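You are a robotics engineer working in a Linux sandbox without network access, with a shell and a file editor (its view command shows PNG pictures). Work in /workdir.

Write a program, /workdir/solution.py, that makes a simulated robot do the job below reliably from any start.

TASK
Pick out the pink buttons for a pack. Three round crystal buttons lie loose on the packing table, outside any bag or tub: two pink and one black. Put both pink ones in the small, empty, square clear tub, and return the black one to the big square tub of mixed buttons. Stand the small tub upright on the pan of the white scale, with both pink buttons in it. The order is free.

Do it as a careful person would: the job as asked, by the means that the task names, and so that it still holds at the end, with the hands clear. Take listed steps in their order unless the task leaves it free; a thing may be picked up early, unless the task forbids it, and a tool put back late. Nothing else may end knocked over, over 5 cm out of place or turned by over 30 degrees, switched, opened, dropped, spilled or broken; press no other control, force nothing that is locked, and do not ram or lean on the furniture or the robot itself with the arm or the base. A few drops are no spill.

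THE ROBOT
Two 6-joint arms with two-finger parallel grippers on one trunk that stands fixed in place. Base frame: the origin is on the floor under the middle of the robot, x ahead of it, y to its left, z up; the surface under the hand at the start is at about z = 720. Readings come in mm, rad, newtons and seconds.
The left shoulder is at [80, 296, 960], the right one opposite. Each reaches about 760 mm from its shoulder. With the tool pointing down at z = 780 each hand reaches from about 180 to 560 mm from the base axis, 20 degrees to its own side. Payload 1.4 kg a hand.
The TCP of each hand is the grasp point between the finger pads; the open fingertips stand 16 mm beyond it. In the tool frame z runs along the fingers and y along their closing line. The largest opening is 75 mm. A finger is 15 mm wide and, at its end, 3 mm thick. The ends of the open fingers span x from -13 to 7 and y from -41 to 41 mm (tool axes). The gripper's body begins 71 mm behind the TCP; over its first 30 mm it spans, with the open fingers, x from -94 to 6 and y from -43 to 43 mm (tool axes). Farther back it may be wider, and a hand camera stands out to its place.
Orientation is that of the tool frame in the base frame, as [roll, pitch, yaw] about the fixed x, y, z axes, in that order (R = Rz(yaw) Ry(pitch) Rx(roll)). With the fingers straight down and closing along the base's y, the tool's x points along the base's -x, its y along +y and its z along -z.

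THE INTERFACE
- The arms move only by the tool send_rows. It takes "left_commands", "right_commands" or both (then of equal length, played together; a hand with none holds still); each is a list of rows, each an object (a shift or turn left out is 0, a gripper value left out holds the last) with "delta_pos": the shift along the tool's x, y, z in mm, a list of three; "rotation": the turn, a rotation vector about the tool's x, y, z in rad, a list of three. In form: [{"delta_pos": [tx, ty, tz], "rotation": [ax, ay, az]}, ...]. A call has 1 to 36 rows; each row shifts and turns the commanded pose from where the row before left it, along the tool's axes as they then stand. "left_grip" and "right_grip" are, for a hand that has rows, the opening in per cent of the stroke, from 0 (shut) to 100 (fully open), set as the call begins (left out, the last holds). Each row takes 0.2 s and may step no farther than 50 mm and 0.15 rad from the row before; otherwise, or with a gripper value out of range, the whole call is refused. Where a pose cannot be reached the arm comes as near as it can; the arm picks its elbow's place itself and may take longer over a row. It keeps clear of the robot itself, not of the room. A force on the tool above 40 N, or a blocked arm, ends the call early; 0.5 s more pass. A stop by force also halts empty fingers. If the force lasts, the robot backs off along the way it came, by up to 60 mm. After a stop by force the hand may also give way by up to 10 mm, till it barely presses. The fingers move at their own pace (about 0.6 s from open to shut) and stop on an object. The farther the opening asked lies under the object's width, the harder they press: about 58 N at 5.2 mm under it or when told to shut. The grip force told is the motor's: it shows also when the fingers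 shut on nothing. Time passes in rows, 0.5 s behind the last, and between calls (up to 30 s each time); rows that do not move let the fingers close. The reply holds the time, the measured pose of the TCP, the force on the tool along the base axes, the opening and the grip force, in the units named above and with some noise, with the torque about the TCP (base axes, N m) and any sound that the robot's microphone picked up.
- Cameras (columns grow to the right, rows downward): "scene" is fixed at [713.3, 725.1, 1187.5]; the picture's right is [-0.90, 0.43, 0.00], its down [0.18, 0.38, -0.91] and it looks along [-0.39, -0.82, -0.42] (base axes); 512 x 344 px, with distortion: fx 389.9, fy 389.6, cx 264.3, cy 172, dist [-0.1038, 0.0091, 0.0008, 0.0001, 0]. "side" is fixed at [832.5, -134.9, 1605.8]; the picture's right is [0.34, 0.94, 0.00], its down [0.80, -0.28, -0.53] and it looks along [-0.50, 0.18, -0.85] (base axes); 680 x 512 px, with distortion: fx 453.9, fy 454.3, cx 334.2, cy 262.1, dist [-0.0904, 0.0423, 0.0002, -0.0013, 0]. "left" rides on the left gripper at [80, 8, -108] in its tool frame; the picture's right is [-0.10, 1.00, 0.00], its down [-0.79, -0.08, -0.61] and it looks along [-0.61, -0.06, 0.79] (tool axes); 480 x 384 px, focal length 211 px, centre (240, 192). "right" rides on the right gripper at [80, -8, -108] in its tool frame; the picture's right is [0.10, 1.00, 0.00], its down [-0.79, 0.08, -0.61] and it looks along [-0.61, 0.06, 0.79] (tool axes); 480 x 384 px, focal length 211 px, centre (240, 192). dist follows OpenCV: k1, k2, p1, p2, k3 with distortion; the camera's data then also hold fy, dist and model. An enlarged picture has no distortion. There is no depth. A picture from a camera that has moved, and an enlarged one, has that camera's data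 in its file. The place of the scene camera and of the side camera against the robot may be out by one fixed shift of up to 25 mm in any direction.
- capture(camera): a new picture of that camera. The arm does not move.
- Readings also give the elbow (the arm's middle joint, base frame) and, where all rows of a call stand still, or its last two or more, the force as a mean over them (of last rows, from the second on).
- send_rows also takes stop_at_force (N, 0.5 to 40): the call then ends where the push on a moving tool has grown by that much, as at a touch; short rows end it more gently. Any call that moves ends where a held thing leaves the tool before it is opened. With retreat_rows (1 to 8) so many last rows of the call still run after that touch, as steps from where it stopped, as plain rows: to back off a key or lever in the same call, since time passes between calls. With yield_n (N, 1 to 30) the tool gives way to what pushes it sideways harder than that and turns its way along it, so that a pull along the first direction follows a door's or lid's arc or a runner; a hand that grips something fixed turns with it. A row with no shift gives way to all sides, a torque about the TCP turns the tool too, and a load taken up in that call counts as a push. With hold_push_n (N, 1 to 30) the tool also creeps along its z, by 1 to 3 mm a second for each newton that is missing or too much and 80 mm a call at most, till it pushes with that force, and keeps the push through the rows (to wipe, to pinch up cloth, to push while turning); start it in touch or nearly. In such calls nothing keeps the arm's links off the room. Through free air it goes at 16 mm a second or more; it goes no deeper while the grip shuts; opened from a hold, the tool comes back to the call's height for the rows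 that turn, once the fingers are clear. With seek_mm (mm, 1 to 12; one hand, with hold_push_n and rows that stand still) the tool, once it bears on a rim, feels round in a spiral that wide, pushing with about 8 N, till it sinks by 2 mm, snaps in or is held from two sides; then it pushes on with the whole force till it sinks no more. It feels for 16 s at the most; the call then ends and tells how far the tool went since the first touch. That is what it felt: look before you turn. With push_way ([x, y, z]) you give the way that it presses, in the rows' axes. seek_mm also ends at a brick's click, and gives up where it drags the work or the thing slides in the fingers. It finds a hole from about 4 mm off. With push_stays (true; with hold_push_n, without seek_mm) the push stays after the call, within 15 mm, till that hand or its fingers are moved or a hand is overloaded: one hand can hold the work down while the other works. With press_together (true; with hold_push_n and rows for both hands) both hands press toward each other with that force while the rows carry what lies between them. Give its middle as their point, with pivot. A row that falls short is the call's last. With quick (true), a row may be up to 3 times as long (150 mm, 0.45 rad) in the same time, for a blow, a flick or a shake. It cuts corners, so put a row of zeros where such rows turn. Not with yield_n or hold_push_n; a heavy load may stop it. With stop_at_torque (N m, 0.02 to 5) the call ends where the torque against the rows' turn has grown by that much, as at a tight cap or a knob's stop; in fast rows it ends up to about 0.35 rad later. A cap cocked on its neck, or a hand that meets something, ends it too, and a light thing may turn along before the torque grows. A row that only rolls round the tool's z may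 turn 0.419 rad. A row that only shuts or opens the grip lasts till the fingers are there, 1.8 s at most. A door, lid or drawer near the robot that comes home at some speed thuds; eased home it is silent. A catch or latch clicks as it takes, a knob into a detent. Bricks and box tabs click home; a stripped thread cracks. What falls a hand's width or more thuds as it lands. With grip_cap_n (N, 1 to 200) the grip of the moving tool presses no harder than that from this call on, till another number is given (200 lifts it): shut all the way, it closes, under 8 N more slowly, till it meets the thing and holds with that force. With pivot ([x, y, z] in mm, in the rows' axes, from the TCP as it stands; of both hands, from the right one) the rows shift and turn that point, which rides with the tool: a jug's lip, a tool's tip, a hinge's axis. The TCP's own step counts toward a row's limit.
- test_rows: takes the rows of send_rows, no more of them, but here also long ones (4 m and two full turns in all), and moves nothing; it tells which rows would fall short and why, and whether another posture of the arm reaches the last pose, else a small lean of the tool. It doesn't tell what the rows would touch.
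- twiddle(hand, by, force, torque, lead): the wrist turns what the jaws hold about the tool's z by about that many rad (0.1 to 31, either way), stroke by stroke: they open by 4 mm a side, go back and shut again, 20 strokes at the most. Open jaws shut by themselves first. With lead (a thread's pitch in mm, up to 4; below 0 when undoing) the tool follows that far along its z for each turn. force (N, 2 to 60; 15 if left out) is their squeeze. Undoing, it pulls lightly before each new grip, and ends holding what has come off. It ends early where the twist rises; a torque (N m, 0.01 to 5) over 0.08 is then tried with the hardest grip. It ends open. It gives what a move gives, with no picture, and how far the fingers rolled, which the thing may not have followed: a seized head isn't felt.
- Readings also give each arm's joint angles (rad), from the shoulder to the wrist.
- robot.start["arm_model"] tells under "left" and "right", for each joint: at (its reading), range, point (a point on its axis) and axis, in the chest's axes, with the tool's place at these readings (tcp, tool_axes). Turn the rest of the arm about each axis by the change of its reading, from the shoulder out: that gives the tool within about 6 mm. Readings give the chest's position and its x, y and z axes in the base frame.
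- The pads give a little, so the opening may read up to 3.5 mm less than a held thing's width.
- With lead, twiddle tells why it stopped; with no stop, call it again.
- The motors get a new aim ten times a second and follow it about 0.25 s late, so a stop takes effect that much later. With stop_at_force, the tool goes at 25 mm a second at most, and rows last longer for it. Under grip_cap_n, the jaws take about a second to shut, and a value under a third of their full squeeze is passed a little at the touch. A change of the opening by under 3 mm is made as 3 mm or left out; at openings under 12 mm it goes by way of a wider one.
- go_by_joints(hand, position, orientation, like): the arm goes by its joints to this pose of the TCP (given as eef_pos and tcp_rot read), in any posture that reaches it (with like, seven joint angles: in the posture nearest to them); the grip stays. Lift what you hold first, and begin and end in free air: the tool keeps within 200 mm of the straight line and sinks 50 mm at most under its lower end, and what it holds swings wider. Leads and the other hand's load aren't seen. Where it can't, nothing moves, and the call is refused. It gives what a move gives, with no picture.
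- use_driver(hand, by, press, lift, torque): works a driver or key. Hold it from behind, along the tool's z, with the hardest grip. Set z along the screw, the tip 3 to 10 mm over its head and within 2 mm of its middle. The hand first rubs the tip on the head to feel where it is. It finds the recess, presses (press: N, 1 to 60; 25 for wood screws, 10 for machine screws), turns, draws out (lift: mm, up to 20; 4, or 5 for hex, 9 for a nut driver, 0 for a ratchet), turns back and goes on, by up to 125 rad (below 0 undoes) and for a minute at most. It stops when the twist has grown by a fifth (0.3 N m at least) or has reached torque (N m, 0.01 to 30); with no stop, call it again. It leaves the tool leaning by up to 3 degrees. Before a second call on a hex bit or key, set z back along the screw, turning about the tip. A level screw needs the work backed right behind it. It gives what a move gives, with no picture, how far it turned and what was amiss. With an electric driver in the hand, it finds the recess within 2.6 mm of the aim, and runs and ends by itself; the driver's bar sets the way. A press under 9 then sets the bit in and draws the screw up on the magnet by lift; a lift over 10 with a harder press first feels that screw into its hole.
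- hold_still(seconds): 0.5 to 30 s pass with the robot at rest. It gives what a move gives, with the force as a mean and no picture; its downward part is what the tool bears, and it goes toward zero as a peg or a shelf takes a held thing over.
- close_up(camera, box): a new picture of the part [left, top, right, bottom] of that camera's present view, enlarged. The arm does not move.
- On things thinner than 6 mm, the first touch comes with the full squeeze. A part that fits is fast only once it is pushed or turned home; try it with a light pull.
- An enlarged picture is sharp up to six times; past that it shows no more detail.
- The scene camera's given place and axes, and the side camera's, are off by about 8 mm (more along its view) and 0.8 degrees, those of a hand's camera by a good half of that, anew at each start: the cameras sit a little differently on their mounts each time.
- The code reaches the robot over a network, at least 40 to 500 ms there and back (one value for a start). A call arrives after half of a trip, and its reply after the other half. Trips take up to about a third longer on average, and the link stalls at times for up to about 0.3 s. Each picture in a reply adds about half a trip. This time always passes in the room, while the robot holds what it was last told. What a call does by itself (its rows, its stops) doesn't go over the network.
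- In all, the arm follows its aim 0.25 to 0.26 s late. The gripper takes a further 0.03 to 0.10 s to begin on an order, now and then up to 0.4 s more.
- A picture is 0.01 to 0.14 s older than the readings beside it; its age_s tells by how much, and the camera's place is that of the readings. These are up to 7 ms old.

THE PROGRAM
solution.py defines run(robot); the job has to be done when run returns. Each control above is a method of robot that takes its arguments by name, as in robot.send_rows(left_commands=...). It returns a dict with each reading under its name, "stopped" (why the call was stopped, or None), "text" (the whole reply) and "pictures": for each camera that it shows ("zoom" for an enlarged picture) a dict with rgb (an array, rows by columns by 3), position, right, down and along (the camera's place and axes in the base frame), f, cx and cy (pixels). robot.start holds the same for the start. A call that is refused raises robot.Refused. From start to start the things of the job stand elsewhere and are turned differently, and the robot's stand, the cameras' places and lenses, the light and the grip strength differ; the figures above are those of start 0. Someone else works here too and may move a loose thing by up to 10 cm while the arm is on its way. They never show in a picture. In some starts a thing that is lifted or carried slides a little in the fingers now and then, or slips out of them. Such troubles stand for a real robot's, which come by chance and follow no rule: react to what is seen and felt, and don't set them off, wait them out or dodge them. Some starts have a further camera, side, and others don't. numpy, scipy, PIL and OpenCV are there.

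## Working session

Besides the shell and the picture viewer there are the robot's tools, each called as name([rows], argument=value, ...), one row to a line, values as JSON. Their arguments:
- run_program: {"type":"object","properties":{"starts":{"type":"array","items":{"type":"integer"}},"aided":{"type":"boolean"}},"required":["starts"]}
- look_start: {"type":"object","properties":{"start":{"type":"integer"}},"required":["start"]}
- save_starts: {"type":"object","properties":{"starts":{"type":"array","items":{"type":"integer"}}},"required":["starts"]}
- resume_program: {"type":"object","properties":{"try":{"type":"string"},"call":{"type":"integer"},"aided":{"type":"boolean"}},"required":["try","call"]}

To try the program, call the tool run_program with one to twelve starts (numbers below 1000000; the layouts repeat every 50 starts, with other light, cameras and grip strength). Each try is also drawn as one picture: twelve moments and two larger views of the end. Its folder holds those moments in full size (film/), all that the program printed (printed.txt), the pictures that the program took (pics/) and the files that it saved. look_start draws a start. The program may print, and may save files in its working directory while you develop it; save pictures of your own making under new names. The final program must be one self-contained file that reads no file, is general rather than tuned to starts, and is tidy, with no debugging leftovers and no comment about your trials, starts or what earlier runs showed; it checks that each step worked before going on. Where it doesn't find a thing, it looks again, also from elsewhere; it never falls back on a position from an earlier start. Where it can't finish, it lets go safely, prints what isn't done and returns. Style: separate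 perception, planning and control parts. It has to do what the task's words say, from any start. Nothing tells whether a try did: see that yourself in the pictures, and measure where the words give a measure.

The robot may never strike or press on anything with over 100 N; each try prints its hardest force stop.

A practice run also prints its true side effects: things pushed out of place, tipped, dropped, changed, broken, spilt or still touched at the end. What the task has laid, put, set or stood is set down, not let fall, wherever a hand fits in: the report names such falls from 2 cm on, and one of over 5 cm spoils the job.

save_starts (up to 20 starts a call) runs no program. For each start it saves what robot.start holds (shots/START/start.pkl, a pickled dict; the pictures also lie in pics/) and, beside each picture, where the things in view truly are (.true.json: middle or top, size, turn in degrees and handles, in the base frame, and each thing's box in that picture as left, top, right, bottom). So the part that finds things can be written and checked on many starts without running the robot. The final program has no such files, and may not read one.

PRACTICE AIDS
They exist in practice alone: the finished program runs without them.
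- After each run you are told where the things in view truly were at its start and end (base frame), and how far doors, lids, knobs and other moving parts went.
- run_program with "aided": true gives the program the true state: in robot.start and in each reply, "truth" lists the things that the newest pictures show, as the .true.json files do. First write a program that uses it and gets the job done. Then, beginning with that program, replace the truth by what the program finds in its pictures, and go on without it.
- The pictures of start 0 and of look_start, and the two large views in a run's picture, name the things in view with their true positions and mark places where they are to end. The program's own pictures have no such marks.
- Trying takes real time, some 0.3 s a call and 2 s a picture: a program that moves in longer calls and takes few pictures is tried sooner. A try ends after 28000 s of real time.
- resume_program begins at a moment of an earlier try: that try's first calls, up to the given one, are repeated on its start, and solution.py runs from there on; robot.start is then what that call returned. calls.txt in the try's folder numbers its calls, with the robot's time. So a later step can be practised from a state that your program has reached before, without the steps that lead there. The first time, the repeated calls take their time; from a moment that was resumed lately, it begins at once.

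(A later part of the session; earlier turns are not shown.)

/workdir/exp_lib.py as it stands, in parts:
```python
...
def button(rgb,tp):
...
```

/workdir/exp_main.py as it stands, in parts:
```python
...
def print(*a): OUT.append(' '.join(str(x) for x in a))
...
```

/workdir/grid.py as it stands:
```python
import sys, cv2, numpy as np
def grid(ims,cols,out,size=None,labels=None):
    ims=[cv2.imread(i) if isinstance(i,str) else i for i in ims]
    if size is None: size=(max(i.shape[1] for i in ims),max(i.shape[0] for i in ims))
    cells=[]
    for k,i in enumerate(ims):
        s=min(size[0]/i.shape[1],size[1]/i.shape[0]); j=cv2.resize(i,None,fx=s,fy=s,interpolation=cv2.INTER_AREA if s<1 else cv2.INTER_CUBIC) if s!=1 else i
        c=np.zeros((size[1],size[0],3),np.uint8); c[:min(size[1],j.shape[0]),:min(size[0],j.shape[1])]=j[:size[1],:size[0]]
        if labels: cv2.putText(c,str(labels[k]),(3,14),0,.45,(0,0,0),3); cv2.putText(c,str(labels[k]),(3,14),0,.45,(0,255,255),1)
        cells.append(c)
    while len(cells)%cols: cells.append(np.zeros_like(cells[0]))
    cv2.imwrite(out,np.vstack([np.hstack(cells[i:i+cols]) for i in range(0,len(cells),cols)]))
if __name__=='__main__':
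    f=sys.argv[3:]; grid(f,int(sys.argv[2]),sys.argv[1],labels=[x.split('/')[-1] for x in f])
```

View /workdir/v/a.png

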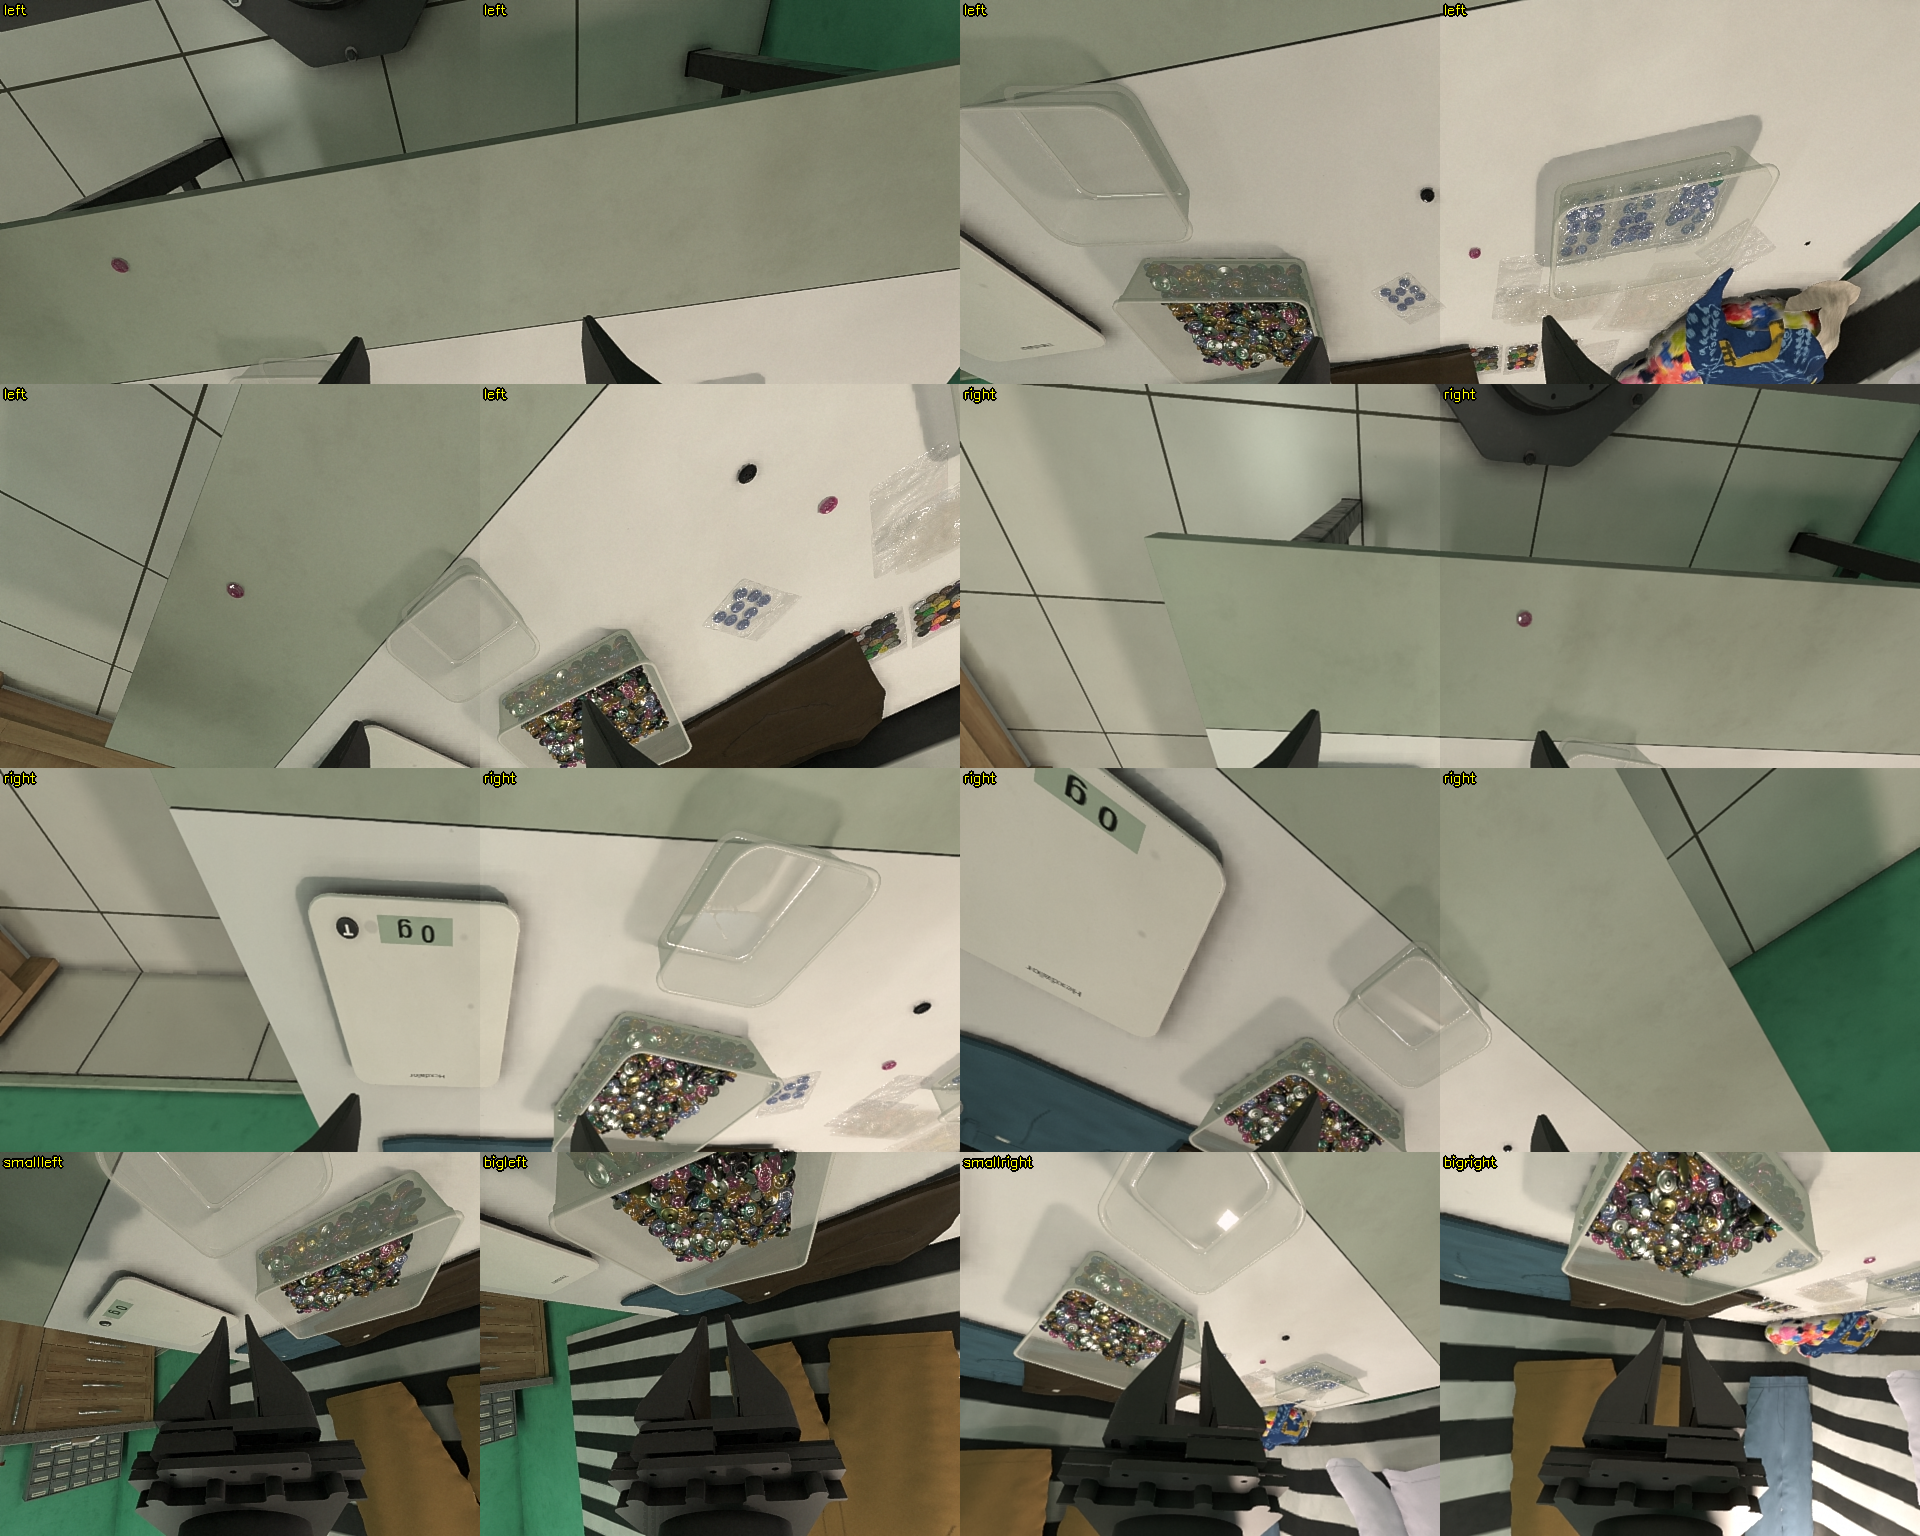

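```bash
mkdir -p /workdir/src; cd /workdir/src; cat > a_head.py <<'E'
"""Put the two loose pink buttons in the small tub, stand it on the scale, and return the black button.

Lengths are in mm and angles in rad. The file has four parts: geometry, perception, planning and control.
"""
import itertools
from dataclasses import dataclass, field

import cv2
import numpy as np
from scipy.ndimage import map_coordinates
from scipy.optimize import least_squares, minimize
from scipy.spatial.transform import Rotation

TABLE_Z = 720.0
BUTTON_RADIUS, BUTTON_HEIGHT = 7.0, 5.0
BUTTON_Z = TABLE_Z + BUTTON_HEIGHT / 2
FULL_OPENING = 75.0
UP = np.array([0.0, 0.0, 1.0])
SIDES = {"left": 1.0, "right": -1.0}

# The end of a finger in the tool frame: its corner on the camera's side, and the corner opposite.
TOE = np.array([7.0, 0.0, 16.0])
HEEL = np.array([-5.0, 0.0, 16.0])


E
cat > b_geometry.py <<'E'
# ======================================================================================================
# Geometry
# ======================================================================================================

def turn(rotation_vector):
    return Rotation.from_rotvec(rotation_vector).as_matrix()


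def rotation_between(source, target):
    """The rotation vector, in the base frame, that turns the axes `source` into `target`."""
    return Rotation.from_matrix(target @ np.swapaxes(source, -1, -2)).as_rotvec()


def heading(angle):
    return np.array([np.cos(angle), np.sin(angle), 0.0])


def wrap(angle, period=2 * np.pi):
    return (angle + period / 2) % period - period / 2


def at_height(point, z):
    return np.array([point[0], point[1], z], float)


def flat_distance(a, b):
    return float(np.hypot(a[0] - b[0], a[1] - b[1]))


def tool_axes(yaw, tilt):
    """Fingers down and leaning by `tilt` toward `yaw`, with the closing line level and the camera behind."""
    return turn(UP * yaw) @ turn([0.0, -tilt, 0.0]) @ np.diag([-1.0, 1.0, -1.0])


def yaw_and_tilt(axes):
    yaw = np.arctan2(-axes[0, 1], axes[1, 1])
    return yaw, np.arctan2(axes[:, 2] @ heading(yaw), -axes[2, 2])


class Kinematics:
    """One arm's joints. Readings are off by constant joint offsets, which the survey estimates."""

    def __init__(self, model, chest):
        self.used = [j for j, axis in enumerate(model["axis"]) if np.any(axis)]
        axes = np.array(model["axis"], float)[self.used]
        self.axes = axes / np.linalg.norm(axes, axis=1, keepdims=True)
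        self.points = np.array(model["point"], float)[self.used] + chest
        self.home = np.array(model["at"], float)[self.used]
        self.limits = np.array(model["range"], float)[self.used]
        self.home_tcp = np.array(model["tcp"], float) + chest
        self.home_axes = Rotation.from_matrix(np.array(model["tool_axes"]).T).as_matrix()
        self.base = self.points[0]
        self.offsets = np.zeros(6)

    def forward(self, joints):
        """For rows of joint angles: the TCP, the tool's axes, and each joint's axis and a point on it."""
        rotation, shift = np.eye(3)[None], np.zeros((len(joints), 3))
        axes, points = np.zeros((2, len(joints), 6, 3))
        for j in range(6):
            axes[:, j], points[:, j] = rotation @ self.axes[j], rotation @ self.points[j] + shift
            rotation = rotation @ turn(np.outer(joints[:, j] - self.home[j], self.axes[j]))
            shift = points[:, j] - rotation @ self.points[j]
        return rotation @ self.home_tcp + shift, rotation @ self.home_axes, axes, points

    def correction(self, joints, offsets=None):
        """The rotation and shift that take what is read at these joint angles to where it truly is."""
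        offsets = self.offsets if offsets is None else offsets
        tcp, axes, _, _ = self.forward(np.array([joints, joints + offsets]))
        rotation = axes[1] @ axes[0].T
        return rotation, tcp[1] - rotation @ tcp[0]

    def bearing(self, point):
        return np.arctan2(point[..., 1] - self.base[1], point[..., 0] - self.base[0])

    def margins(self, positions, axes):
        """For each true tool pose, how far the joints stay from their limits; negative if it is out of reach."""
        positions, axes = np.reshape(positions, (-1, 3)), np.reshape(axes, (-1, 3, 3))
        low, high = (self.limits + self.offsets[:, None]).T
        joints = np.tile([0.0, 0.5, 1.6, 0.8, np.pi / 2, 0.0], (len(positions), 1))
        joints[:, 0] = self.bearing(positions) * self.axes[0, 2]
        joints[:, 5] = -wrap(np.arctan2(-axes[:, 0, 1], axes[:, 1, 1]) - self.bearing(positions)) * self.axes[0, 2]
        for _ in range(16):
            tcp, tool, joint_axes, points = self.forward(joints)
            error = np.hstack([positions - tcp, 200 * rotation_between(tool, axes)])
            jacobian = np.concatenate([np.cross(joint_axes, tcp[:, None] - points), 200 * joint_axes], axis=2)
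            step = np.linalg.solve(jacobian @ jacobian.transpose(0, 2, 1) + 25 * np.eye(6), jacobian @ error[..., None])
            joints = np.clip(joints + np.clip(step[..., 0], -0.4, 0.4), low, high)
        room = np.minimum(joints - low, high - joints)
        room[:, 2] = np.minimum(room[:, 2], joints[:, 2] - low[2] - 0.3)  # the elbow keeps a bend
        return np.where(np.linalg.norm(error, axis=1) < 1.0, room.min(axis=1), -1.0)


E
cat > c_view.py <<'E'
# ======================================================================================================
# Perception
# ======================================================================================================

class View:
    """A picture and the pose of the camera that took it."""

    def __init__(self, picture):
        self.rgb = picture["rgb"]
        self.focal = np.array([picture["f"], picture.get("fy", picture["f"])], float)
        self.centre = np.array([picture["cx"], picture["cy"]], float) - 0.5
        self.distortion = picture.get("dist")
        self.read_position = np.array(picture["position"], float)
        self.read_axes = Rotation.from_matrix(
            np.array([picture["right"], picture["down"], picture["along"]], float).T).as_matrix()
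        self.position, self.axes = self.read_position, self.read_axes
        self.free = np.ones(self.rgb.shape[:2], np.uint8)
        self.side = self.joints = None

    def project(self, points):
        local = (np.asarray(points, float) - self.position) @ self.axes
        depth = np.maximum(local[..., 2], 1e-3)
        x, y = np.clip(local[..., 0] / depth, -3, 3), np.clip(local[..., 1] / depth, -3, 3)
        if self.distortion is not None:
            k1, k2, p1, p2, k3 = self.distortion
            r2 = np.minimum(x * x + y * y, 1.5)
            gain = 1 + r2 * (k1 + r2 * (k2 + r2 * k3))
            x, y = x * gain + 2 * p1 * x * y + p2 * (r2 + 2 * x * x), y * gain + 2 * p2 * x * y + p1 * (r2 + 2 * y * y)
        return np.stack([x, y], axis=-1) * self.focal + self.centre

    def ray(self, pixel):
        return self.axes @ np.append((np.asarray(pixel) - self.centre) / self.focal, 1.0)

    def pixel_size(self, point):
        """The width on the table, across the line of sight, of one pixel at that point."""
        return max((point - self.position) @ self.axes[:, 2], 1.0) / self.focal[0]

    def sees(self, points):
        column, row = np.rint(self.project(points)).astype(int).T
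        height, width = self.free.shape
        inside = (column >= 0) & (column < width) & (row >= 0) & (row < height)
        return inside & (self.free[row.clip(0, height - 1), column.clip(0, width - 1)] > 0)

    def hide(self, points, margin):
        hull = cv2.convexHull(np.rint(self.project(points)).astype(np.int32))
        cv2.fillConvexPoly(self.free, hull, 0)
        cv2.polylines(self.free, [hull], True, 0, max(1, int(2 * margin * self.focal[0])))

    def hide_gripper(self, tcp, axes, opening, margin):
        for sign in (-1, 1):
            for part in finger_parts(opening):
                self.hide(part * [1, sign, 1] @ axes.T + tcp, margin)
        body = np.array(list(itertools.product((-94, 14), (-70, 70), (-62, -101))), float)
        self.hide(body @ axes.T + tcp, margin)


def finger_parts(opening):
    """The finger on the tool's +y side, as the corners of two convex parts."""
    def section(z, back, thickness):
        return [(x, opening / 2 + y, z) for x in (7.0, back) for y in (0.0, thickness)]
    return [np.array(section(16, -5, 3) + section(-8, -23, 8)),
            np.array(section(-8, -23, 8) + section(-62, -94, 26))]


class Plan:
    """A view redrawn from above as if all it shows lay at height z; rows run along x and columns along y."""

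    def __init__(self, view, region, z, step):
        (x0, x1), (y0, y1) = region
        self.origin, self.step, self.z = np.array([x0, y0], float), step, z
        x, y = np.meshgrid(np.arange(x0, x1, step), np.arange(y0, y1, step), indexing="ij")
        self.pixels = view.project(np.dstack([x, y, np.full_like(x, z)])).astype(np.float32)
        self.rgb = self.sample(view.rgb)
        self.valid = cv2.remap(view.free, self.pixels, None, cv2.INTER_NEAREST) > 0

    def sample(self, image):
        return cv2.remap(image, self.pixels, None, cv2.INTER_LINEAR, borderMode=cv2.BORDER_REPLICATE)

    def point(self, row, column):
        return np.append(self.origin + self.step * np.array([row, column]), self.z)


def around(point, radius):
    return (point[0] - radius, point[0] + radius), (point[1] - radius, point[1] + radius)


def log_image(rgb):
    return np.log(rgb.astype(np.float32) + 6.0)


def stitch(left, right):
    """Two enlarged pictures of neighbouring boxes as one, with their exposures matched at the seam."""
    seam_left, seam_right = left["rgb"][:, -2:].mean(axis=1) + 1, right["rgb"][:, :2].mean(axis=1) + 1
    gain = np.sqrt(np.median(seam_left / seam_right, axis=0))
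    rgb = np.hstack([left["rgb"] / gain, right["rgb"] * gain]).clip(0, 255).astype(np.uint8)
    return dict(left, rgb=rgb)


E
cat > d_buttons.py <<'E'
# ---- Buttons -----------------------------------------------------------------------------------------

@dataclass
class Spot:
    """A small round thing seen lying by itself."""
    colour: str
    position: np.ndarray
    width: float
    view: View
    pixel: np.ndarray


def button_outline(view, centre, count=36, grow=0.0):
    """Points of a button's silhouette as seen from the view, carried onto its middle plane, and their normals."""
    sight = centre - view.position
    slant = np.hypot(sight[0], sight[1]) / max(-sight[2], 1.0)
    bearing = np.arctan2(sight[1], sight[0])
    angles = np.linspace(0, 2 * np.pi, count, endpoint=False)
    along = max(BUTTON_RADIUS + 0.9 * slant, 0.72 * BUTTON_RADIUS + BUTTON_HEIGHT / 2 * slant) + grow
    across = BUTTON_RADIUS + grow
    points = np.c_[along * np.cos(angles), across * np.sin(angles), np.zeros(count)]
    normals = np.c_[np.cos(angles) / along, np.sin(angles) / across, np.zeros(count)]
    normals /= np.linalg.norm(normals, axis=1, keepdims=True)
    return points @ turn(UP * bearing).T, normals @ turn(UP * bearing).T


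def find_spots(view, region):
    """Pink or black discs of about a button's size that have bare table around them."""
    plan = Plan(view, region, BUTTON_Z, 1.0)
    image, ground = log_image(plan.rgb), log_image(cv2.medianBlur(plan.rgb, 45))
    darkness = cv2.GaussianBlur(ground[..., 1] - image[..., 1], (0, 0), 3.0) * plan.valid
    peaks = (darkness > 0.22) & (darkness == cv2.dilate(darkness, np.ones((15, 15)))) & (ground[..., 1] > 3.7)
    spots = (examine_spot(view, plan.point(row, column)) for row, column in zip(*np.nonzero(peaks)))
    return [spot for spot in spots if spot is not None]


def examine_spot(view, guess):
    if view.pixel_size(guess) > 3.2 or view.position[2] - guess[2] < 0.25 * flat_distance(view.position, guess):
        return None
    outline = button_outline(view, guess)[0]
    ring = np.vstack([button_outline(view, guess, grow=gap)[0] for gap in (5.0, 8.0, 11.0)]) + guess
    seen = view.sees(ring)
    if seen.mean() < 0.6 or not view.sees(outline + guess).all():
        return None

    def colours(points):
        pixels = view.project(points)[None].astype(np.float32)
        return log_image(cv2.remap(view.rgb, pixels, None, cv2.INTER_LINEAR)[0])

    outside = colours(ring[seen])
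    table = np.median(outside, axis=0)
    inside = np.median(colours(np.vstack([outline * part for part in (0.3, 0.5, 0.7)]) + guess), axis=0) - table
    chroma = outside - table - (outside - table).mean(axis=1, keepdims=True)
    cluttered = (np.abs(outside[:, 1] - table[1]) > 0.45 * -inside[1]) | (np.abs(chroma).max(axis=1) > 0.09)
    if cluttered.mean() > 0.22:
        return None
    red, green, blue = inside
    if red - green > 0.22 and blue - green > 0.06 and red > blue:
        colour = "pink"
    elif inside.max() < -0.7 and np.ptp(inside) < 0.3:
        colour = "black"
    else:
        return None
    position, size, fit = fit_button(view, guess, colour, 3.0, sizes=np.arange(0.5, 1.7, 0.04))
    if fit < 0.5:
        return None
    return Spot(colour, position, 2 * BUTTON_RADIUS * size, view, view.project(position))


def fit_button(view, guess, colour, reach, sizes=(1.0,)):
    """The place near `guess`, and the relative size, at which a button's silhouette best fits; and how well."""
    image = log_image(view.rgb)
    signal = image[..., 0] - image[..., 1] if colour == "pink" else -image.mean(axis=2)
    outline, normals = button_outline(view, guess)
    gap = max(0.5, 0.9 * view.pixel_size(guess))
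    signal = cv2.GaussianBlur(signal, (0, 0), max(0.6, 0.5 * gap / view.pixel_size(guess)))
    contrast = 0.2 if colour == "pink" else 0.6

    def scores(centres, scales):
        edge = centres[:, None] + scales[:, None, None] * outline
        inner, outer = (map_coordinates(signal, np.moveaxis(view.project(edge + sign * gap * normals), -1, 0)[::-1],
                                        order=1, mode="nearest") for sign in (-1, 1))
        return np.tanh((inner - outer) / contrast).mean(axis=1)

    best, size = np.array(guess, float), 1.0
    for span, step in ((reach, 0.8), (0.8, 0.2)):
        shifts = np.arange(-span, span + step / 2, step)
        tried = sizes if step > 0.5 or len(sizes) == 1 else size + np.arange(-0.04, 0.05, 0.02)
        grid = np.array(list(itertools.product(shifts, shifts, tried)))
        values = scores(best + grid * [1, 1, 0], grid[:, 2])
        best, size = best + grid[values.argmax()] * [1, 1, 0], grid[values.argmax(), 2]
    return best, size, values.max()


E
cd /workdir; cat > dev.py <<'E'
import glob, pickle, sys, numpy as np
np.set_printoptions(precision=1,suppress=True,linewidth=200)
exec(compile(''.join(open(f).read() for f in sorted(glob.glob('/workdir/src/[a-z]_*.py'))),'all','exec'))
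def load(s,run='006'):
    st,log=pickle.load(open(f'/workdir/runs/{run}_start{s}/log.pkl','rb')); return st,log
def truth_of(T):
    D={(t['name'],tuple(t.get('centre',t.get('top')))):t for t in T}; return list(D.values())
def loose(T): return [at_height(t['centre'],BUTTON_Z) for t in truth_of(T) if t['name']=='crystal button' and t['foot_top_z'][1]==725]
def handview(l,pic):
    h,r=l[1],l[2]; v=View(pic); v.side=h; v.joints=np.array(r[h+'_joint angles'])[[0,1,3,4,5,6]]
    v.tcp=np.array(r[h+'_eef_pos']); v.tool=Rotation.from_euler('xyz',r[h+'_tcp_rot']).as_matrix(); v.opening=r[h+'_width']
    v.hide_gripper(v.tcp,v.tool,v.opening,.05); return v
STARTS=[57,22,1,13,4,32,26,19]
AREA=((130,800),(-430,520))
E
cat > t1.py <<'E'
from dev import *
import time
for s in STARTS:
    st,log=load(s); B=loose(st['truth']); print('START',s,*[b[:2] for b in B])
    for l in log:
        if l[0]=='survey': v=handview(l,stitch(*l[3][1:3]))
        elif l[0]=='fixed': v=View(l[3][0])
        else: continue
        t=time.time(); S=find_spots(v,AREA); t=time.time()-t
        vis=[i for i,b in enumerate(B) if v.sees(b[None])[0]]
        o=''
        for sp in S:
            d=[flat_distance(sp.position,b) for b in B]; i=np.argmin(d)
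            o+=f" {sp.colour[0]}{i}:{d[i]:.0f}/w{sp.width:.0f}" if d[i]<70 else f" {sp.colour[0]}?({sp.position[0]:.0f},{sp.position[1]:.0f})w{sp.width:.0f}"
        print('  ',l[1],vis,o,'%.1fs'%t)
E
python3 t1.py
```

```text
START 57 [572. 230.] [ 321. -116.] [425. 135.]
   scene [0, 1, 2]  p1:40/w10 p0:22/w12 0.2s
   side [0, 1, 2]  p1:15/w12 b?(399,-283)w8 b2:13/w12 p0:12/w13 b?(778,461)w11 0.2s
   left [1, 2]  p1:19/w13 b2:17/w11 b?(426,-322)w18 0.2s
   left [0, 2]  p0:18/w12 0.1s
   left [0, 1, 2]  p1:20/w13 b2:18/w13 b?(409,-310)w18 p0:27/w12 b?(782,343)w7 0.2s
   right [1, 2]  p1:8/w12 b2:14/w11 b?(439,-290)w8 0.1s
   right [0]  b?(744,178)w13 0.1s
   right [0, 2]  b2:15/w11 0.1s
START 22 [673. 273.] [ 322. -126.] [590. 232.]
   scene [0, 1, 2]  p1:29/w12 b?(566,-294)w6 b2:43/w10 p0:49/w12 0.2s
   side [0, 1, 2]  p1:26/w11 b?(518,-323)w18 b2:22/w12 p0:22/w12 0.2s
   left [1]  b?(213,373)w6 b?(237,7)w17 p1:11/w13 0.1s
   left [0, 2]  b2:24/w12 p0:32/w12 b?(652,-212)w8 0.2s
   left [0, 1, 2]  p1:16/w13 b2:42/w12 p2:50/w12 0.2s
   right [1]  b?(231,70)w9 p1:13/w13 0.1s
   right [0, 2]  b?(544,-355)w18 b2:38/w12 p0:42/w12 0.1s
   right [2]  b2:3/w11 0.1s
START 1 [466. 227.] [232.  19.] [569. 281.]
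   scene [0, 1, 2]  p0:28/w11 b?(538,-79)w13 b2:26/w11 0.1s
   side [0, 1, 2]  p1:20/w13 b?(364,-199)w8 p0:18/w12 b2:17/w13 0.2s
   left [0, 1]  b?(422,-228)w11 0.1s
   left [0, 2]  p0:44/w14 b2:56/w15 0.1s
   left [0, 2]  p1:44/w13 b?(410,-268)w8 b?(408,-255)w12 p0:45/w13 b2:48/w15 0.2s
   right [1]  p1:35/w14 b?(376,-165)w9 0.1s
   right []  0.1s
   right [1]  p1:25/w14 0.1s
START 13 [576. 174.] [453.  19.] [513. 201.]
   scene [0, 1, 2]  p1:28/w11 b2:23/w12 p0:23/w12 0.2s
   side [0, 1, 2]  p1:18/w12 b?(485,-296)w17 b2:15/w13 p0:16/w13 0.2s
   left [1]  0.1s
   left [0, 1, 2]  p1:32/w12 b2:25/w13 p0:24/w12 b?(773,-32)w14 0.3s
   left [0, 1, 2]  p1:21/w12 b2:34/w13 p0:37/w13 0.2s
   right [1]  p1:23/w13 b?(489,-235)w9 0.2s
   right [0, 1]  p1:28/w14 b?(491,-230)w9 p0:51/w14 0.2s
   right [0, 1]  b?(474,-216)w9 p0:31/w13 0.1s
START 4 [547. 155.] [ 277. -163.] [477. 176.]
   scene [0, 1, 2]  b1:32/w7 b?(305,-49)w14 b?(331,-1)w15 0.2s
   side [0, 1, 2]  p1:36/w11 b?(414,-289)w18 b2:30/w12 p0:30/w12 0.2s
   left [1, 2]  p1:12/w13 b?(426,-225)w17 b2:26/w11 0.1s
   left [0, 2]  b2:9/w13 p0:14/w12 0.1s
   left [0, 1, 2]  p1:3/w7 b?(423,-232)w17 b2:18/w13 p0:23/w12 0.2s
   right [1]  p1:25/w13 b?(406,-229)w18 b2:35/w13 0.2s
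   right [0]  b?(778,453)w8 0.1s
   right [0]  b2:33/w12 0.2s
START 32 [295. 205.] [ 176. -103.] [398. 215.]
   scene [0, 1, 2]  p1:21/w10 p0:26/w10 b2:26/w8 0.2s
   side [0, 1, 2]  b?(242,-181)w8 b?(251,-137)w8 b?(259,-174)w6 p0:15/w13 b?(361,-282)w17 b2:13/w13 0.3s
   left [0, 1, 2]  p1:12/w13 p0:5/w12 b?(392,-240)w10 b2:6/w12 0.2s
   left []  0.1s
   left [1]  p1:15/w13 0.2s
   right [0, 1, 2]  p1:19/w13 p0:37/w13 b2:35/w11 b?(395,-232)w18 b?(395,-237)w8 0.2s
   right []  0.1s
   right [0, 2]  p0:16/w13 b2:8/w11 0.1s
START 26 [550. 222.] [ 241. -281.] [590. 247.]
   scene [0, 1, 2]  p0:35/w11 b2:35/w11 0.1s
   side [0, 1, 2]  p1:9/w13 b?(428,-336)w18 p0:10/w11 b2:6/w6 0.2s
   left []  b?(438,-311)w17 0.1s
   left [0, 2]  p0:14/w12 b2:19/w11 0.2s
   left [0, 1, 2]  p1:7/w13 b?(435,-333)w17 p0:26/w12 b2:29/w13 0.2s
   right [1]  p1:9/w13 0.1s
   right [2]  p0:22/w13 b2:26/w12 0.2s
   right []  b2:26/w11 0.1s
START 19 [662. 286.] [ 337. -182.] [552. 100.]
   scene [0, 1, 2]  p1:51/w10 b?(509,-276)w19 0.2s
   side [0, 1, 2]  p1:22/w11 b2:17/w12 p0:17/w12 0.2s
   left [1]  b?(249,22)w15 p1:5/w13 0.2s
   left [0, 2]  b2:12/w8 p0:21/w12 0.1s
   left [0, 1, 2]  p1:8/w12 b2:20/w11 p0:28/w13 0.1s
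   right [1]  p1:28/w13 0.1s
   right [0, 2]  b?(514,-322)w9 0.1s
   right [2]  b2:34/w11 0.1s
```

```bash
cd /workdir; cat > t2.py <<'E'
from dev import *
from grid import grid
ims=[];lab=[]
for s in STARTS:
    st,log=load(s); B=loose(st['truth'])
    for k,l in enumerate(log):
        if l[0]=='survey': v=handview(l,stitch(*l[3][1:3]))
        elif l[0]=='fixed': v=View(l[3][0])
        else: continue
        S=find_spots(v,AREA)
        def crop(X,r):
            return cv2.resize(Plan(v,around(X,r),BUTTON_Z,r/64).rgb[:,:,::-1],(128,128))
        for i,b in enumerate(B):
            if v.sees(b[None])[0] and not any(flat_distance(sp.position,b)<60 for sp in S): ims.append(crop(b,70)); lab.append(f'miss {s} {k} {i}')
        for sp in S:
            if min(flat_distance(sp.position,b) for b in B)>70 or sp.width<9: ims.append(crop(sp.position,35)); lab.append(f'{s} {k} w{sp.width:.0f}')
grid(ims,12,'v/a.png',labels=lab)
E
python3 t2.py
```

```text
(no output)
```

View /workdir/v/a.png

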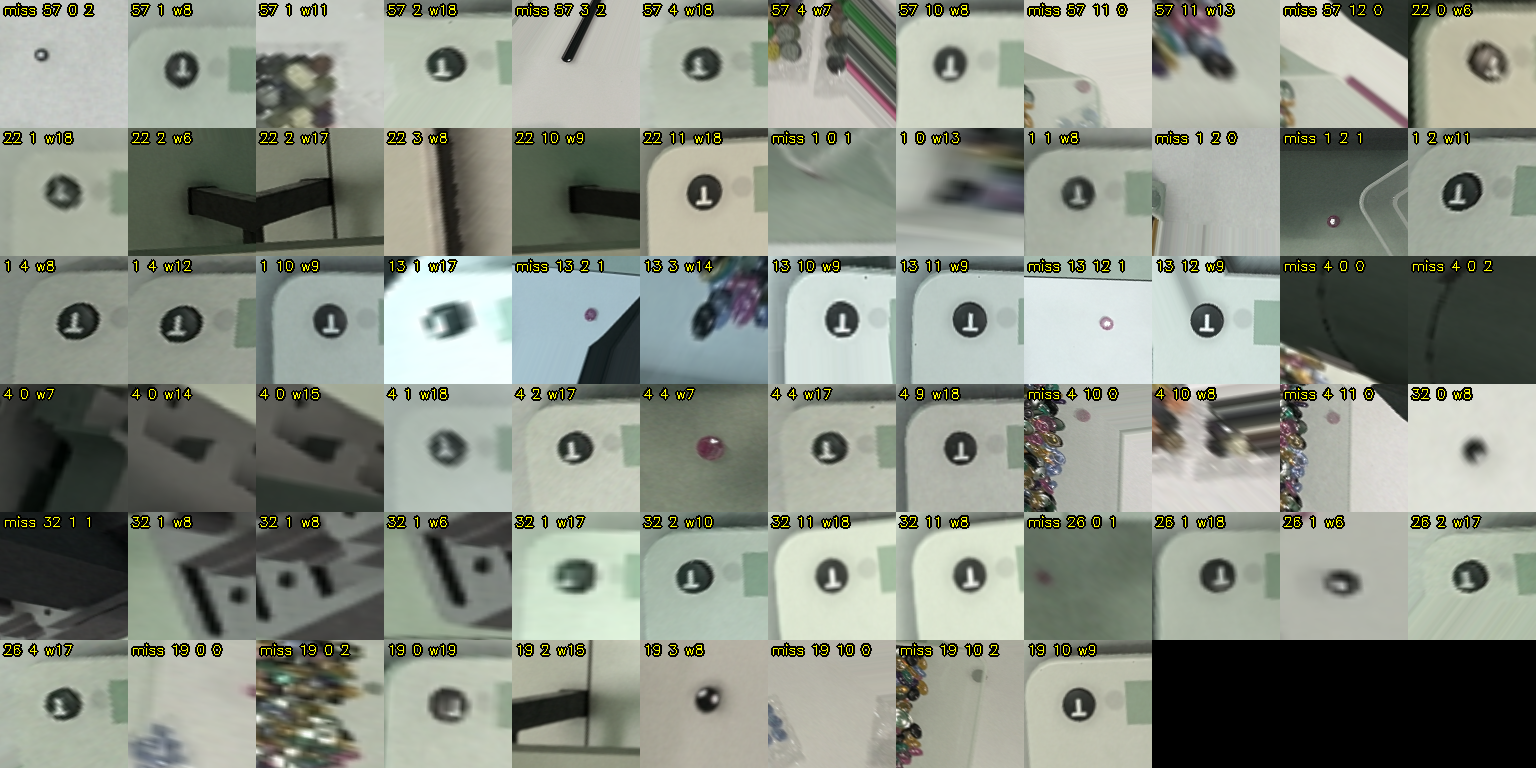

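```bash
cd /workdir; python3 - <<'E'
s=open('src/d_buttons.py').read()
a=s.index('def find_spots'); b=s.index('def fit_button')
s=s[:a]+'''def find_spots(view, region):
    """Pink or black discs of about a button's size that have bare table around them."""
    plan = Plan(view, region, BUTTON_Z, 1.0)
    image, ground = log_image(plan.rgb), log_image(cv2.medianBlur(plan.rgb, 45))
    change = image - ground
    evidence = np.maximum(-change[..., 1], 2.5 * (change[..., 0] - change[..., 1]))
    evidence = cv2.GaussianBlur(evidence, (0, 0), 3.0) * plan.valid
    peaks = (evidence > 0.2) & (evidence == cv2.dilate(evidence, np.ones((15, 15)))) & (ground[..., 1] > 3.5)
    spots = []
    for row, column in zip(*np.nonzero(peaks)):
        spot = examine_spot(view, plan.point(row, column))
        if spot is not None and all(flat_distance(spot.position, other.position) > 8 for other in spots):
            spots.append(spot)
    return spots


def examine_spot(view, guess):
    """The spot at `guess`, if its shape, colour and surroundings are those of a loose button."""
    if view.pixel_size(guess) > 3.2 or view.position[2] - guess[2] < 0.25 * flat_distance(view.position, guess):
        return None
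    patch = Plan(view, around(guess, 32), BUTTON_Z, 0.5)

    def disc(grow):
        corners = (button_outline(view, guess, grow=grow)[0] + guess)[:, :2] - patch.origin
        canvas = np.zeros(patch.valid.shape, np.uint8)
        return cv2.fillConvexPoly(canvas, np.rint(corners[:, ::-1] / patch.step).astype(np.int32), 1) > 0

    core, ring = disc(-1.0), disc(12.0) & ~disc(6.0)
    if not patch.valid[disc(2.0)].all() or patch.valid[ring].mean() < 0.6:
        return None
    ring &= patch.valid
    image = log_image(cv2.GaussianBlur(patch.rgb, (0, 0), 1.0))
    change = image - np.median(image[ring], axis=0)
    redness, dimming = change[..., 0] - change[..., 1], 1 - np.exp(change[..., 1])
    colour = "pink" if np.percentile(redness[core], 70) > 0.13 else "black"
    signal = redness if colour == "pink" else dimming
    level = np.percentile(signal[core], 75)
    mask = (signal > (0.35 if colour == "pink" else 0.6) * level) & patch.valid
    labels = cv2.connectedComponents(mask.astype(np.uint8))[1]
    blob = np.isin(labels, labels[core & mask])
    tinted = np.ptp(change, axis=2) > 0.16
    if level < (0.13 if colour == "pink" else 0.5) or (blob & ring).any() or (mask | tinted)[ring].mean() > 0.25:
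        return None
    red, green, blue = np.median(change[blob], axis=0)
    if (blue - green < 0.03 or blue > red + 0.03) if colour == "pink" else np.ptp([red, green, blue]) > 0.3:
        return None
    moments = cv2.moments(cv2.convexHull(cv2.findNonZero(blob.astype(np.uint8))))
    if moments["m00"] < 100 or blob.sum() < 0.6 * moments["m00"]:
        return None
    spread = np.array([[moments["mu02"], moments["mu11"]], [moments["mu11"], moments["mu20"]]]) / moments["m00"]
    expected = np.cov(button_outline(view, guess)[0][:, :2].T, bias=True) / 2 / patch.step ** 2
    narrow, wide = np.sqrt(np.sort(np.linalg.eigvals(np.linalg.solve(expected, spread)).real))
    if narrow < 0.65 or wide > 1.7 or wide > 1.5 * narrow:
        return None
    position = patch.point(moments["m01"] / moments["m00"], moments["m10"] / moments["m00"])
    return Spot(colour, position, 2 * BUTTON_RADIUS * np.sqrt(narrow * wide), view, view.project(position))


'''+s[b:]
open('src/d_buttons.py','w').write(s)
E
python3 t1.py | awk '{$NF="";print}' | paste -sd' ' | sed 's/START/\nSTART/g; s/  */ /g'; python3 - <<'E'
import sys; sys.path.insert(0,'/workdir')
from dev import *
from grid import grid
ims=[]
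for s,k,name in((22,11,'small tub'),(57,4,'small tub'),(13,11,'button scale'),(22,11,'button scale'),(13,3,'square tub'),(57,11,'square tub')):
    st,log=load(s); l=log[k]; v=handview(l,stitch(*l[3][1:3])); t=[t for t in truth_of(sum([x[4] for x in log[:k+1]],[])+st['truth']) if t['name']==name][0]
    r=150 if name!='small tub' else 110
    ims.append(Plan(v,around(t['centre'],r),t['foot_top_z'][1],r/300).rgb[:,:,::-1])
grid(ims,3,'/workdir/v/a.png')
E
```

```text
START 57 [572. 230.] [ 321. -116.] [425. scene [0, 1, 2] p1:40/w15 b?(412,-349)w17 b2:27/w14 p0:22/w14 side [0, 1, 2] p1:15/w14 b?(400,-242)w14 b?(404,-223)w13 b2:13/w12 p0:12/w14 left [1, 2] p1:19/w14 b2:18/w12 left [0, 2] p0:18/w12 left [0, 1, 2] p1:21/w13 b2:18/w13 p0:27/w12 right [1, 2] p1:8/w13 b2:15/w12 b?(438,-294)w16 right [0] right [0, 2] b2:14/w12 
START 22 [673. 273.] [ 322. -126.] [590. scene [0, 1, 2] p1:29/w14 b2:43/w12 p0:50/w16 side [0, 1, 2] p1:26/w14 b2:22/w12 p0:21/w13 left [1] p1:11/w14 left [0, 2] b2:24/w12 p0:32/w12 left [0, 1, 2] p1:16/w13 b2:42/w12 p2:50/w12 right [1] p1:12/w13 right [0, 2] b?(540,-305)w14 b?(543,-285)w13 b2:39/w12 p0:42/w12 right [2] b?(559,-278)w13 
START 1 [466. 227.] [232. 19.] [569. scene [0, 1, 2] p0:28/w13 b?(539,-77)w14 b2:26/w12 side [0, 1, 2] p1:20/w14 b?(363,-158)w15 b?(367,-139)w13 p0:17/w13 b2:17/w13 left [0, 1] p1:34/w14 left [0, 2] p0:44/w14 b2:56/w14 left [0, 2] p1:44/w13 p0:45/w14 b2:48/w14 right [1] p1:35/w14 b?(376,-160)w17 b?(376,-111)w14 right [] right [1] p1:25/w14 b?(373,-99)w13 
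START 13 [576. 174.] [453. 19.] [513. scene [0, 1, 2] p1:28/w13 b2:23/w12 p0:23/w13 side [0, 1, 2] p1:18/w12 b2:15/w13 p0:16/w13 left [1] left [0, 1, 2] p1:32/w12 b2:25/w13 p0:24/w13 left [0, 1, 2] p1:21/w13 b2:34/w13 p0:37/w13 right [1] b?(490,-181)w14 right [0, 1] p1:29/w14 b?(491,-176)w14 b?(496,-156)w13 p0:51/w14 right [0, 1] p1:20/w14 b?(474,-173)w14 b?(479,-154)w13 p0:31/w14 
START 4 [547. 155.] [ 277. -163.] [477. scene [0, 1, 2] side [0, 1, 2] p1:36/w14 b2:30/w12 p0:30/w13 left [1, 2] p1:12/w13 b?(426,-225)w16 b2:26/w11 left [0, 2] b2:10/w12 p0:14/w12 left [0, 1, 2] p1:6/w13 b2:18/w12 p0:23/w12 right [1] p1:25/w13 b?(404,-181)w14 b?(406,-228)w17 b?(407,-162)w12 b2:35/w13 right [0] p0:36/w13 right [0] b2:33/w12 p0:35/w14 
START 32 [295. 205.] [ 176. -103.] [398. scene [0, 1, 2] p1:21/w15 p0:25/w14 b2:25/w11 side [0, 1, 2] p0:14/w14 b?(361,-282)w16 b2:12/w13 p?(599,-14)w15 left [0, 1, 2] p1:12/w14 p0:5/w13 b2:6/w12 left [] left [1] p1:15/w13 right [0, 1, 2] p1:19/w13 p0:37/w13 b2:35/w12 right [] right [0, 2] p0:15/w13 b2:8/w12 
START 26 [550. 222.] [ 241. -281.] [590. scene [0, 1, 2] p1:49/w17 b?(419,-406)w17 p0:35/w13 b2:34/w11 side [0, 1, 2] p1:9/w14 p0:10/w13 b2:9/w14 p?(676,78)w14 left [] b?(438,-312)w16 left [0, 2] p0:14/w13 b2:19/w12 left [0, 1, 2] p1:7/w14 b?(434,-333)w16 p0:26/w13 b2:30/w12 right [1] p1:10/w13 b?(426,-281)w12 right [2] p0:22/w13 b2:26/w12 right [] b2:26/w11 
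START 19 [662. 286.] [ 337. -182.] [552. scene [0, 1, 2] p1:51/w14 side [0, 1, 2] p1:22/w14 b2:18/w12 p0:17/w13 left [1] p1:5/w14 left [0, 2] b2:10/w12 p0:21/w13 left [0, 1, 2] p1:9/w14 b2:20/w12 p0:28/w14 right [1] p1:28/w14 right [0, 2] b?(511,-280)w14 right [2] p?(497,-1)w17 b?(514,-265)w12 b2:34/w12 p?(610,-53)w15 
```

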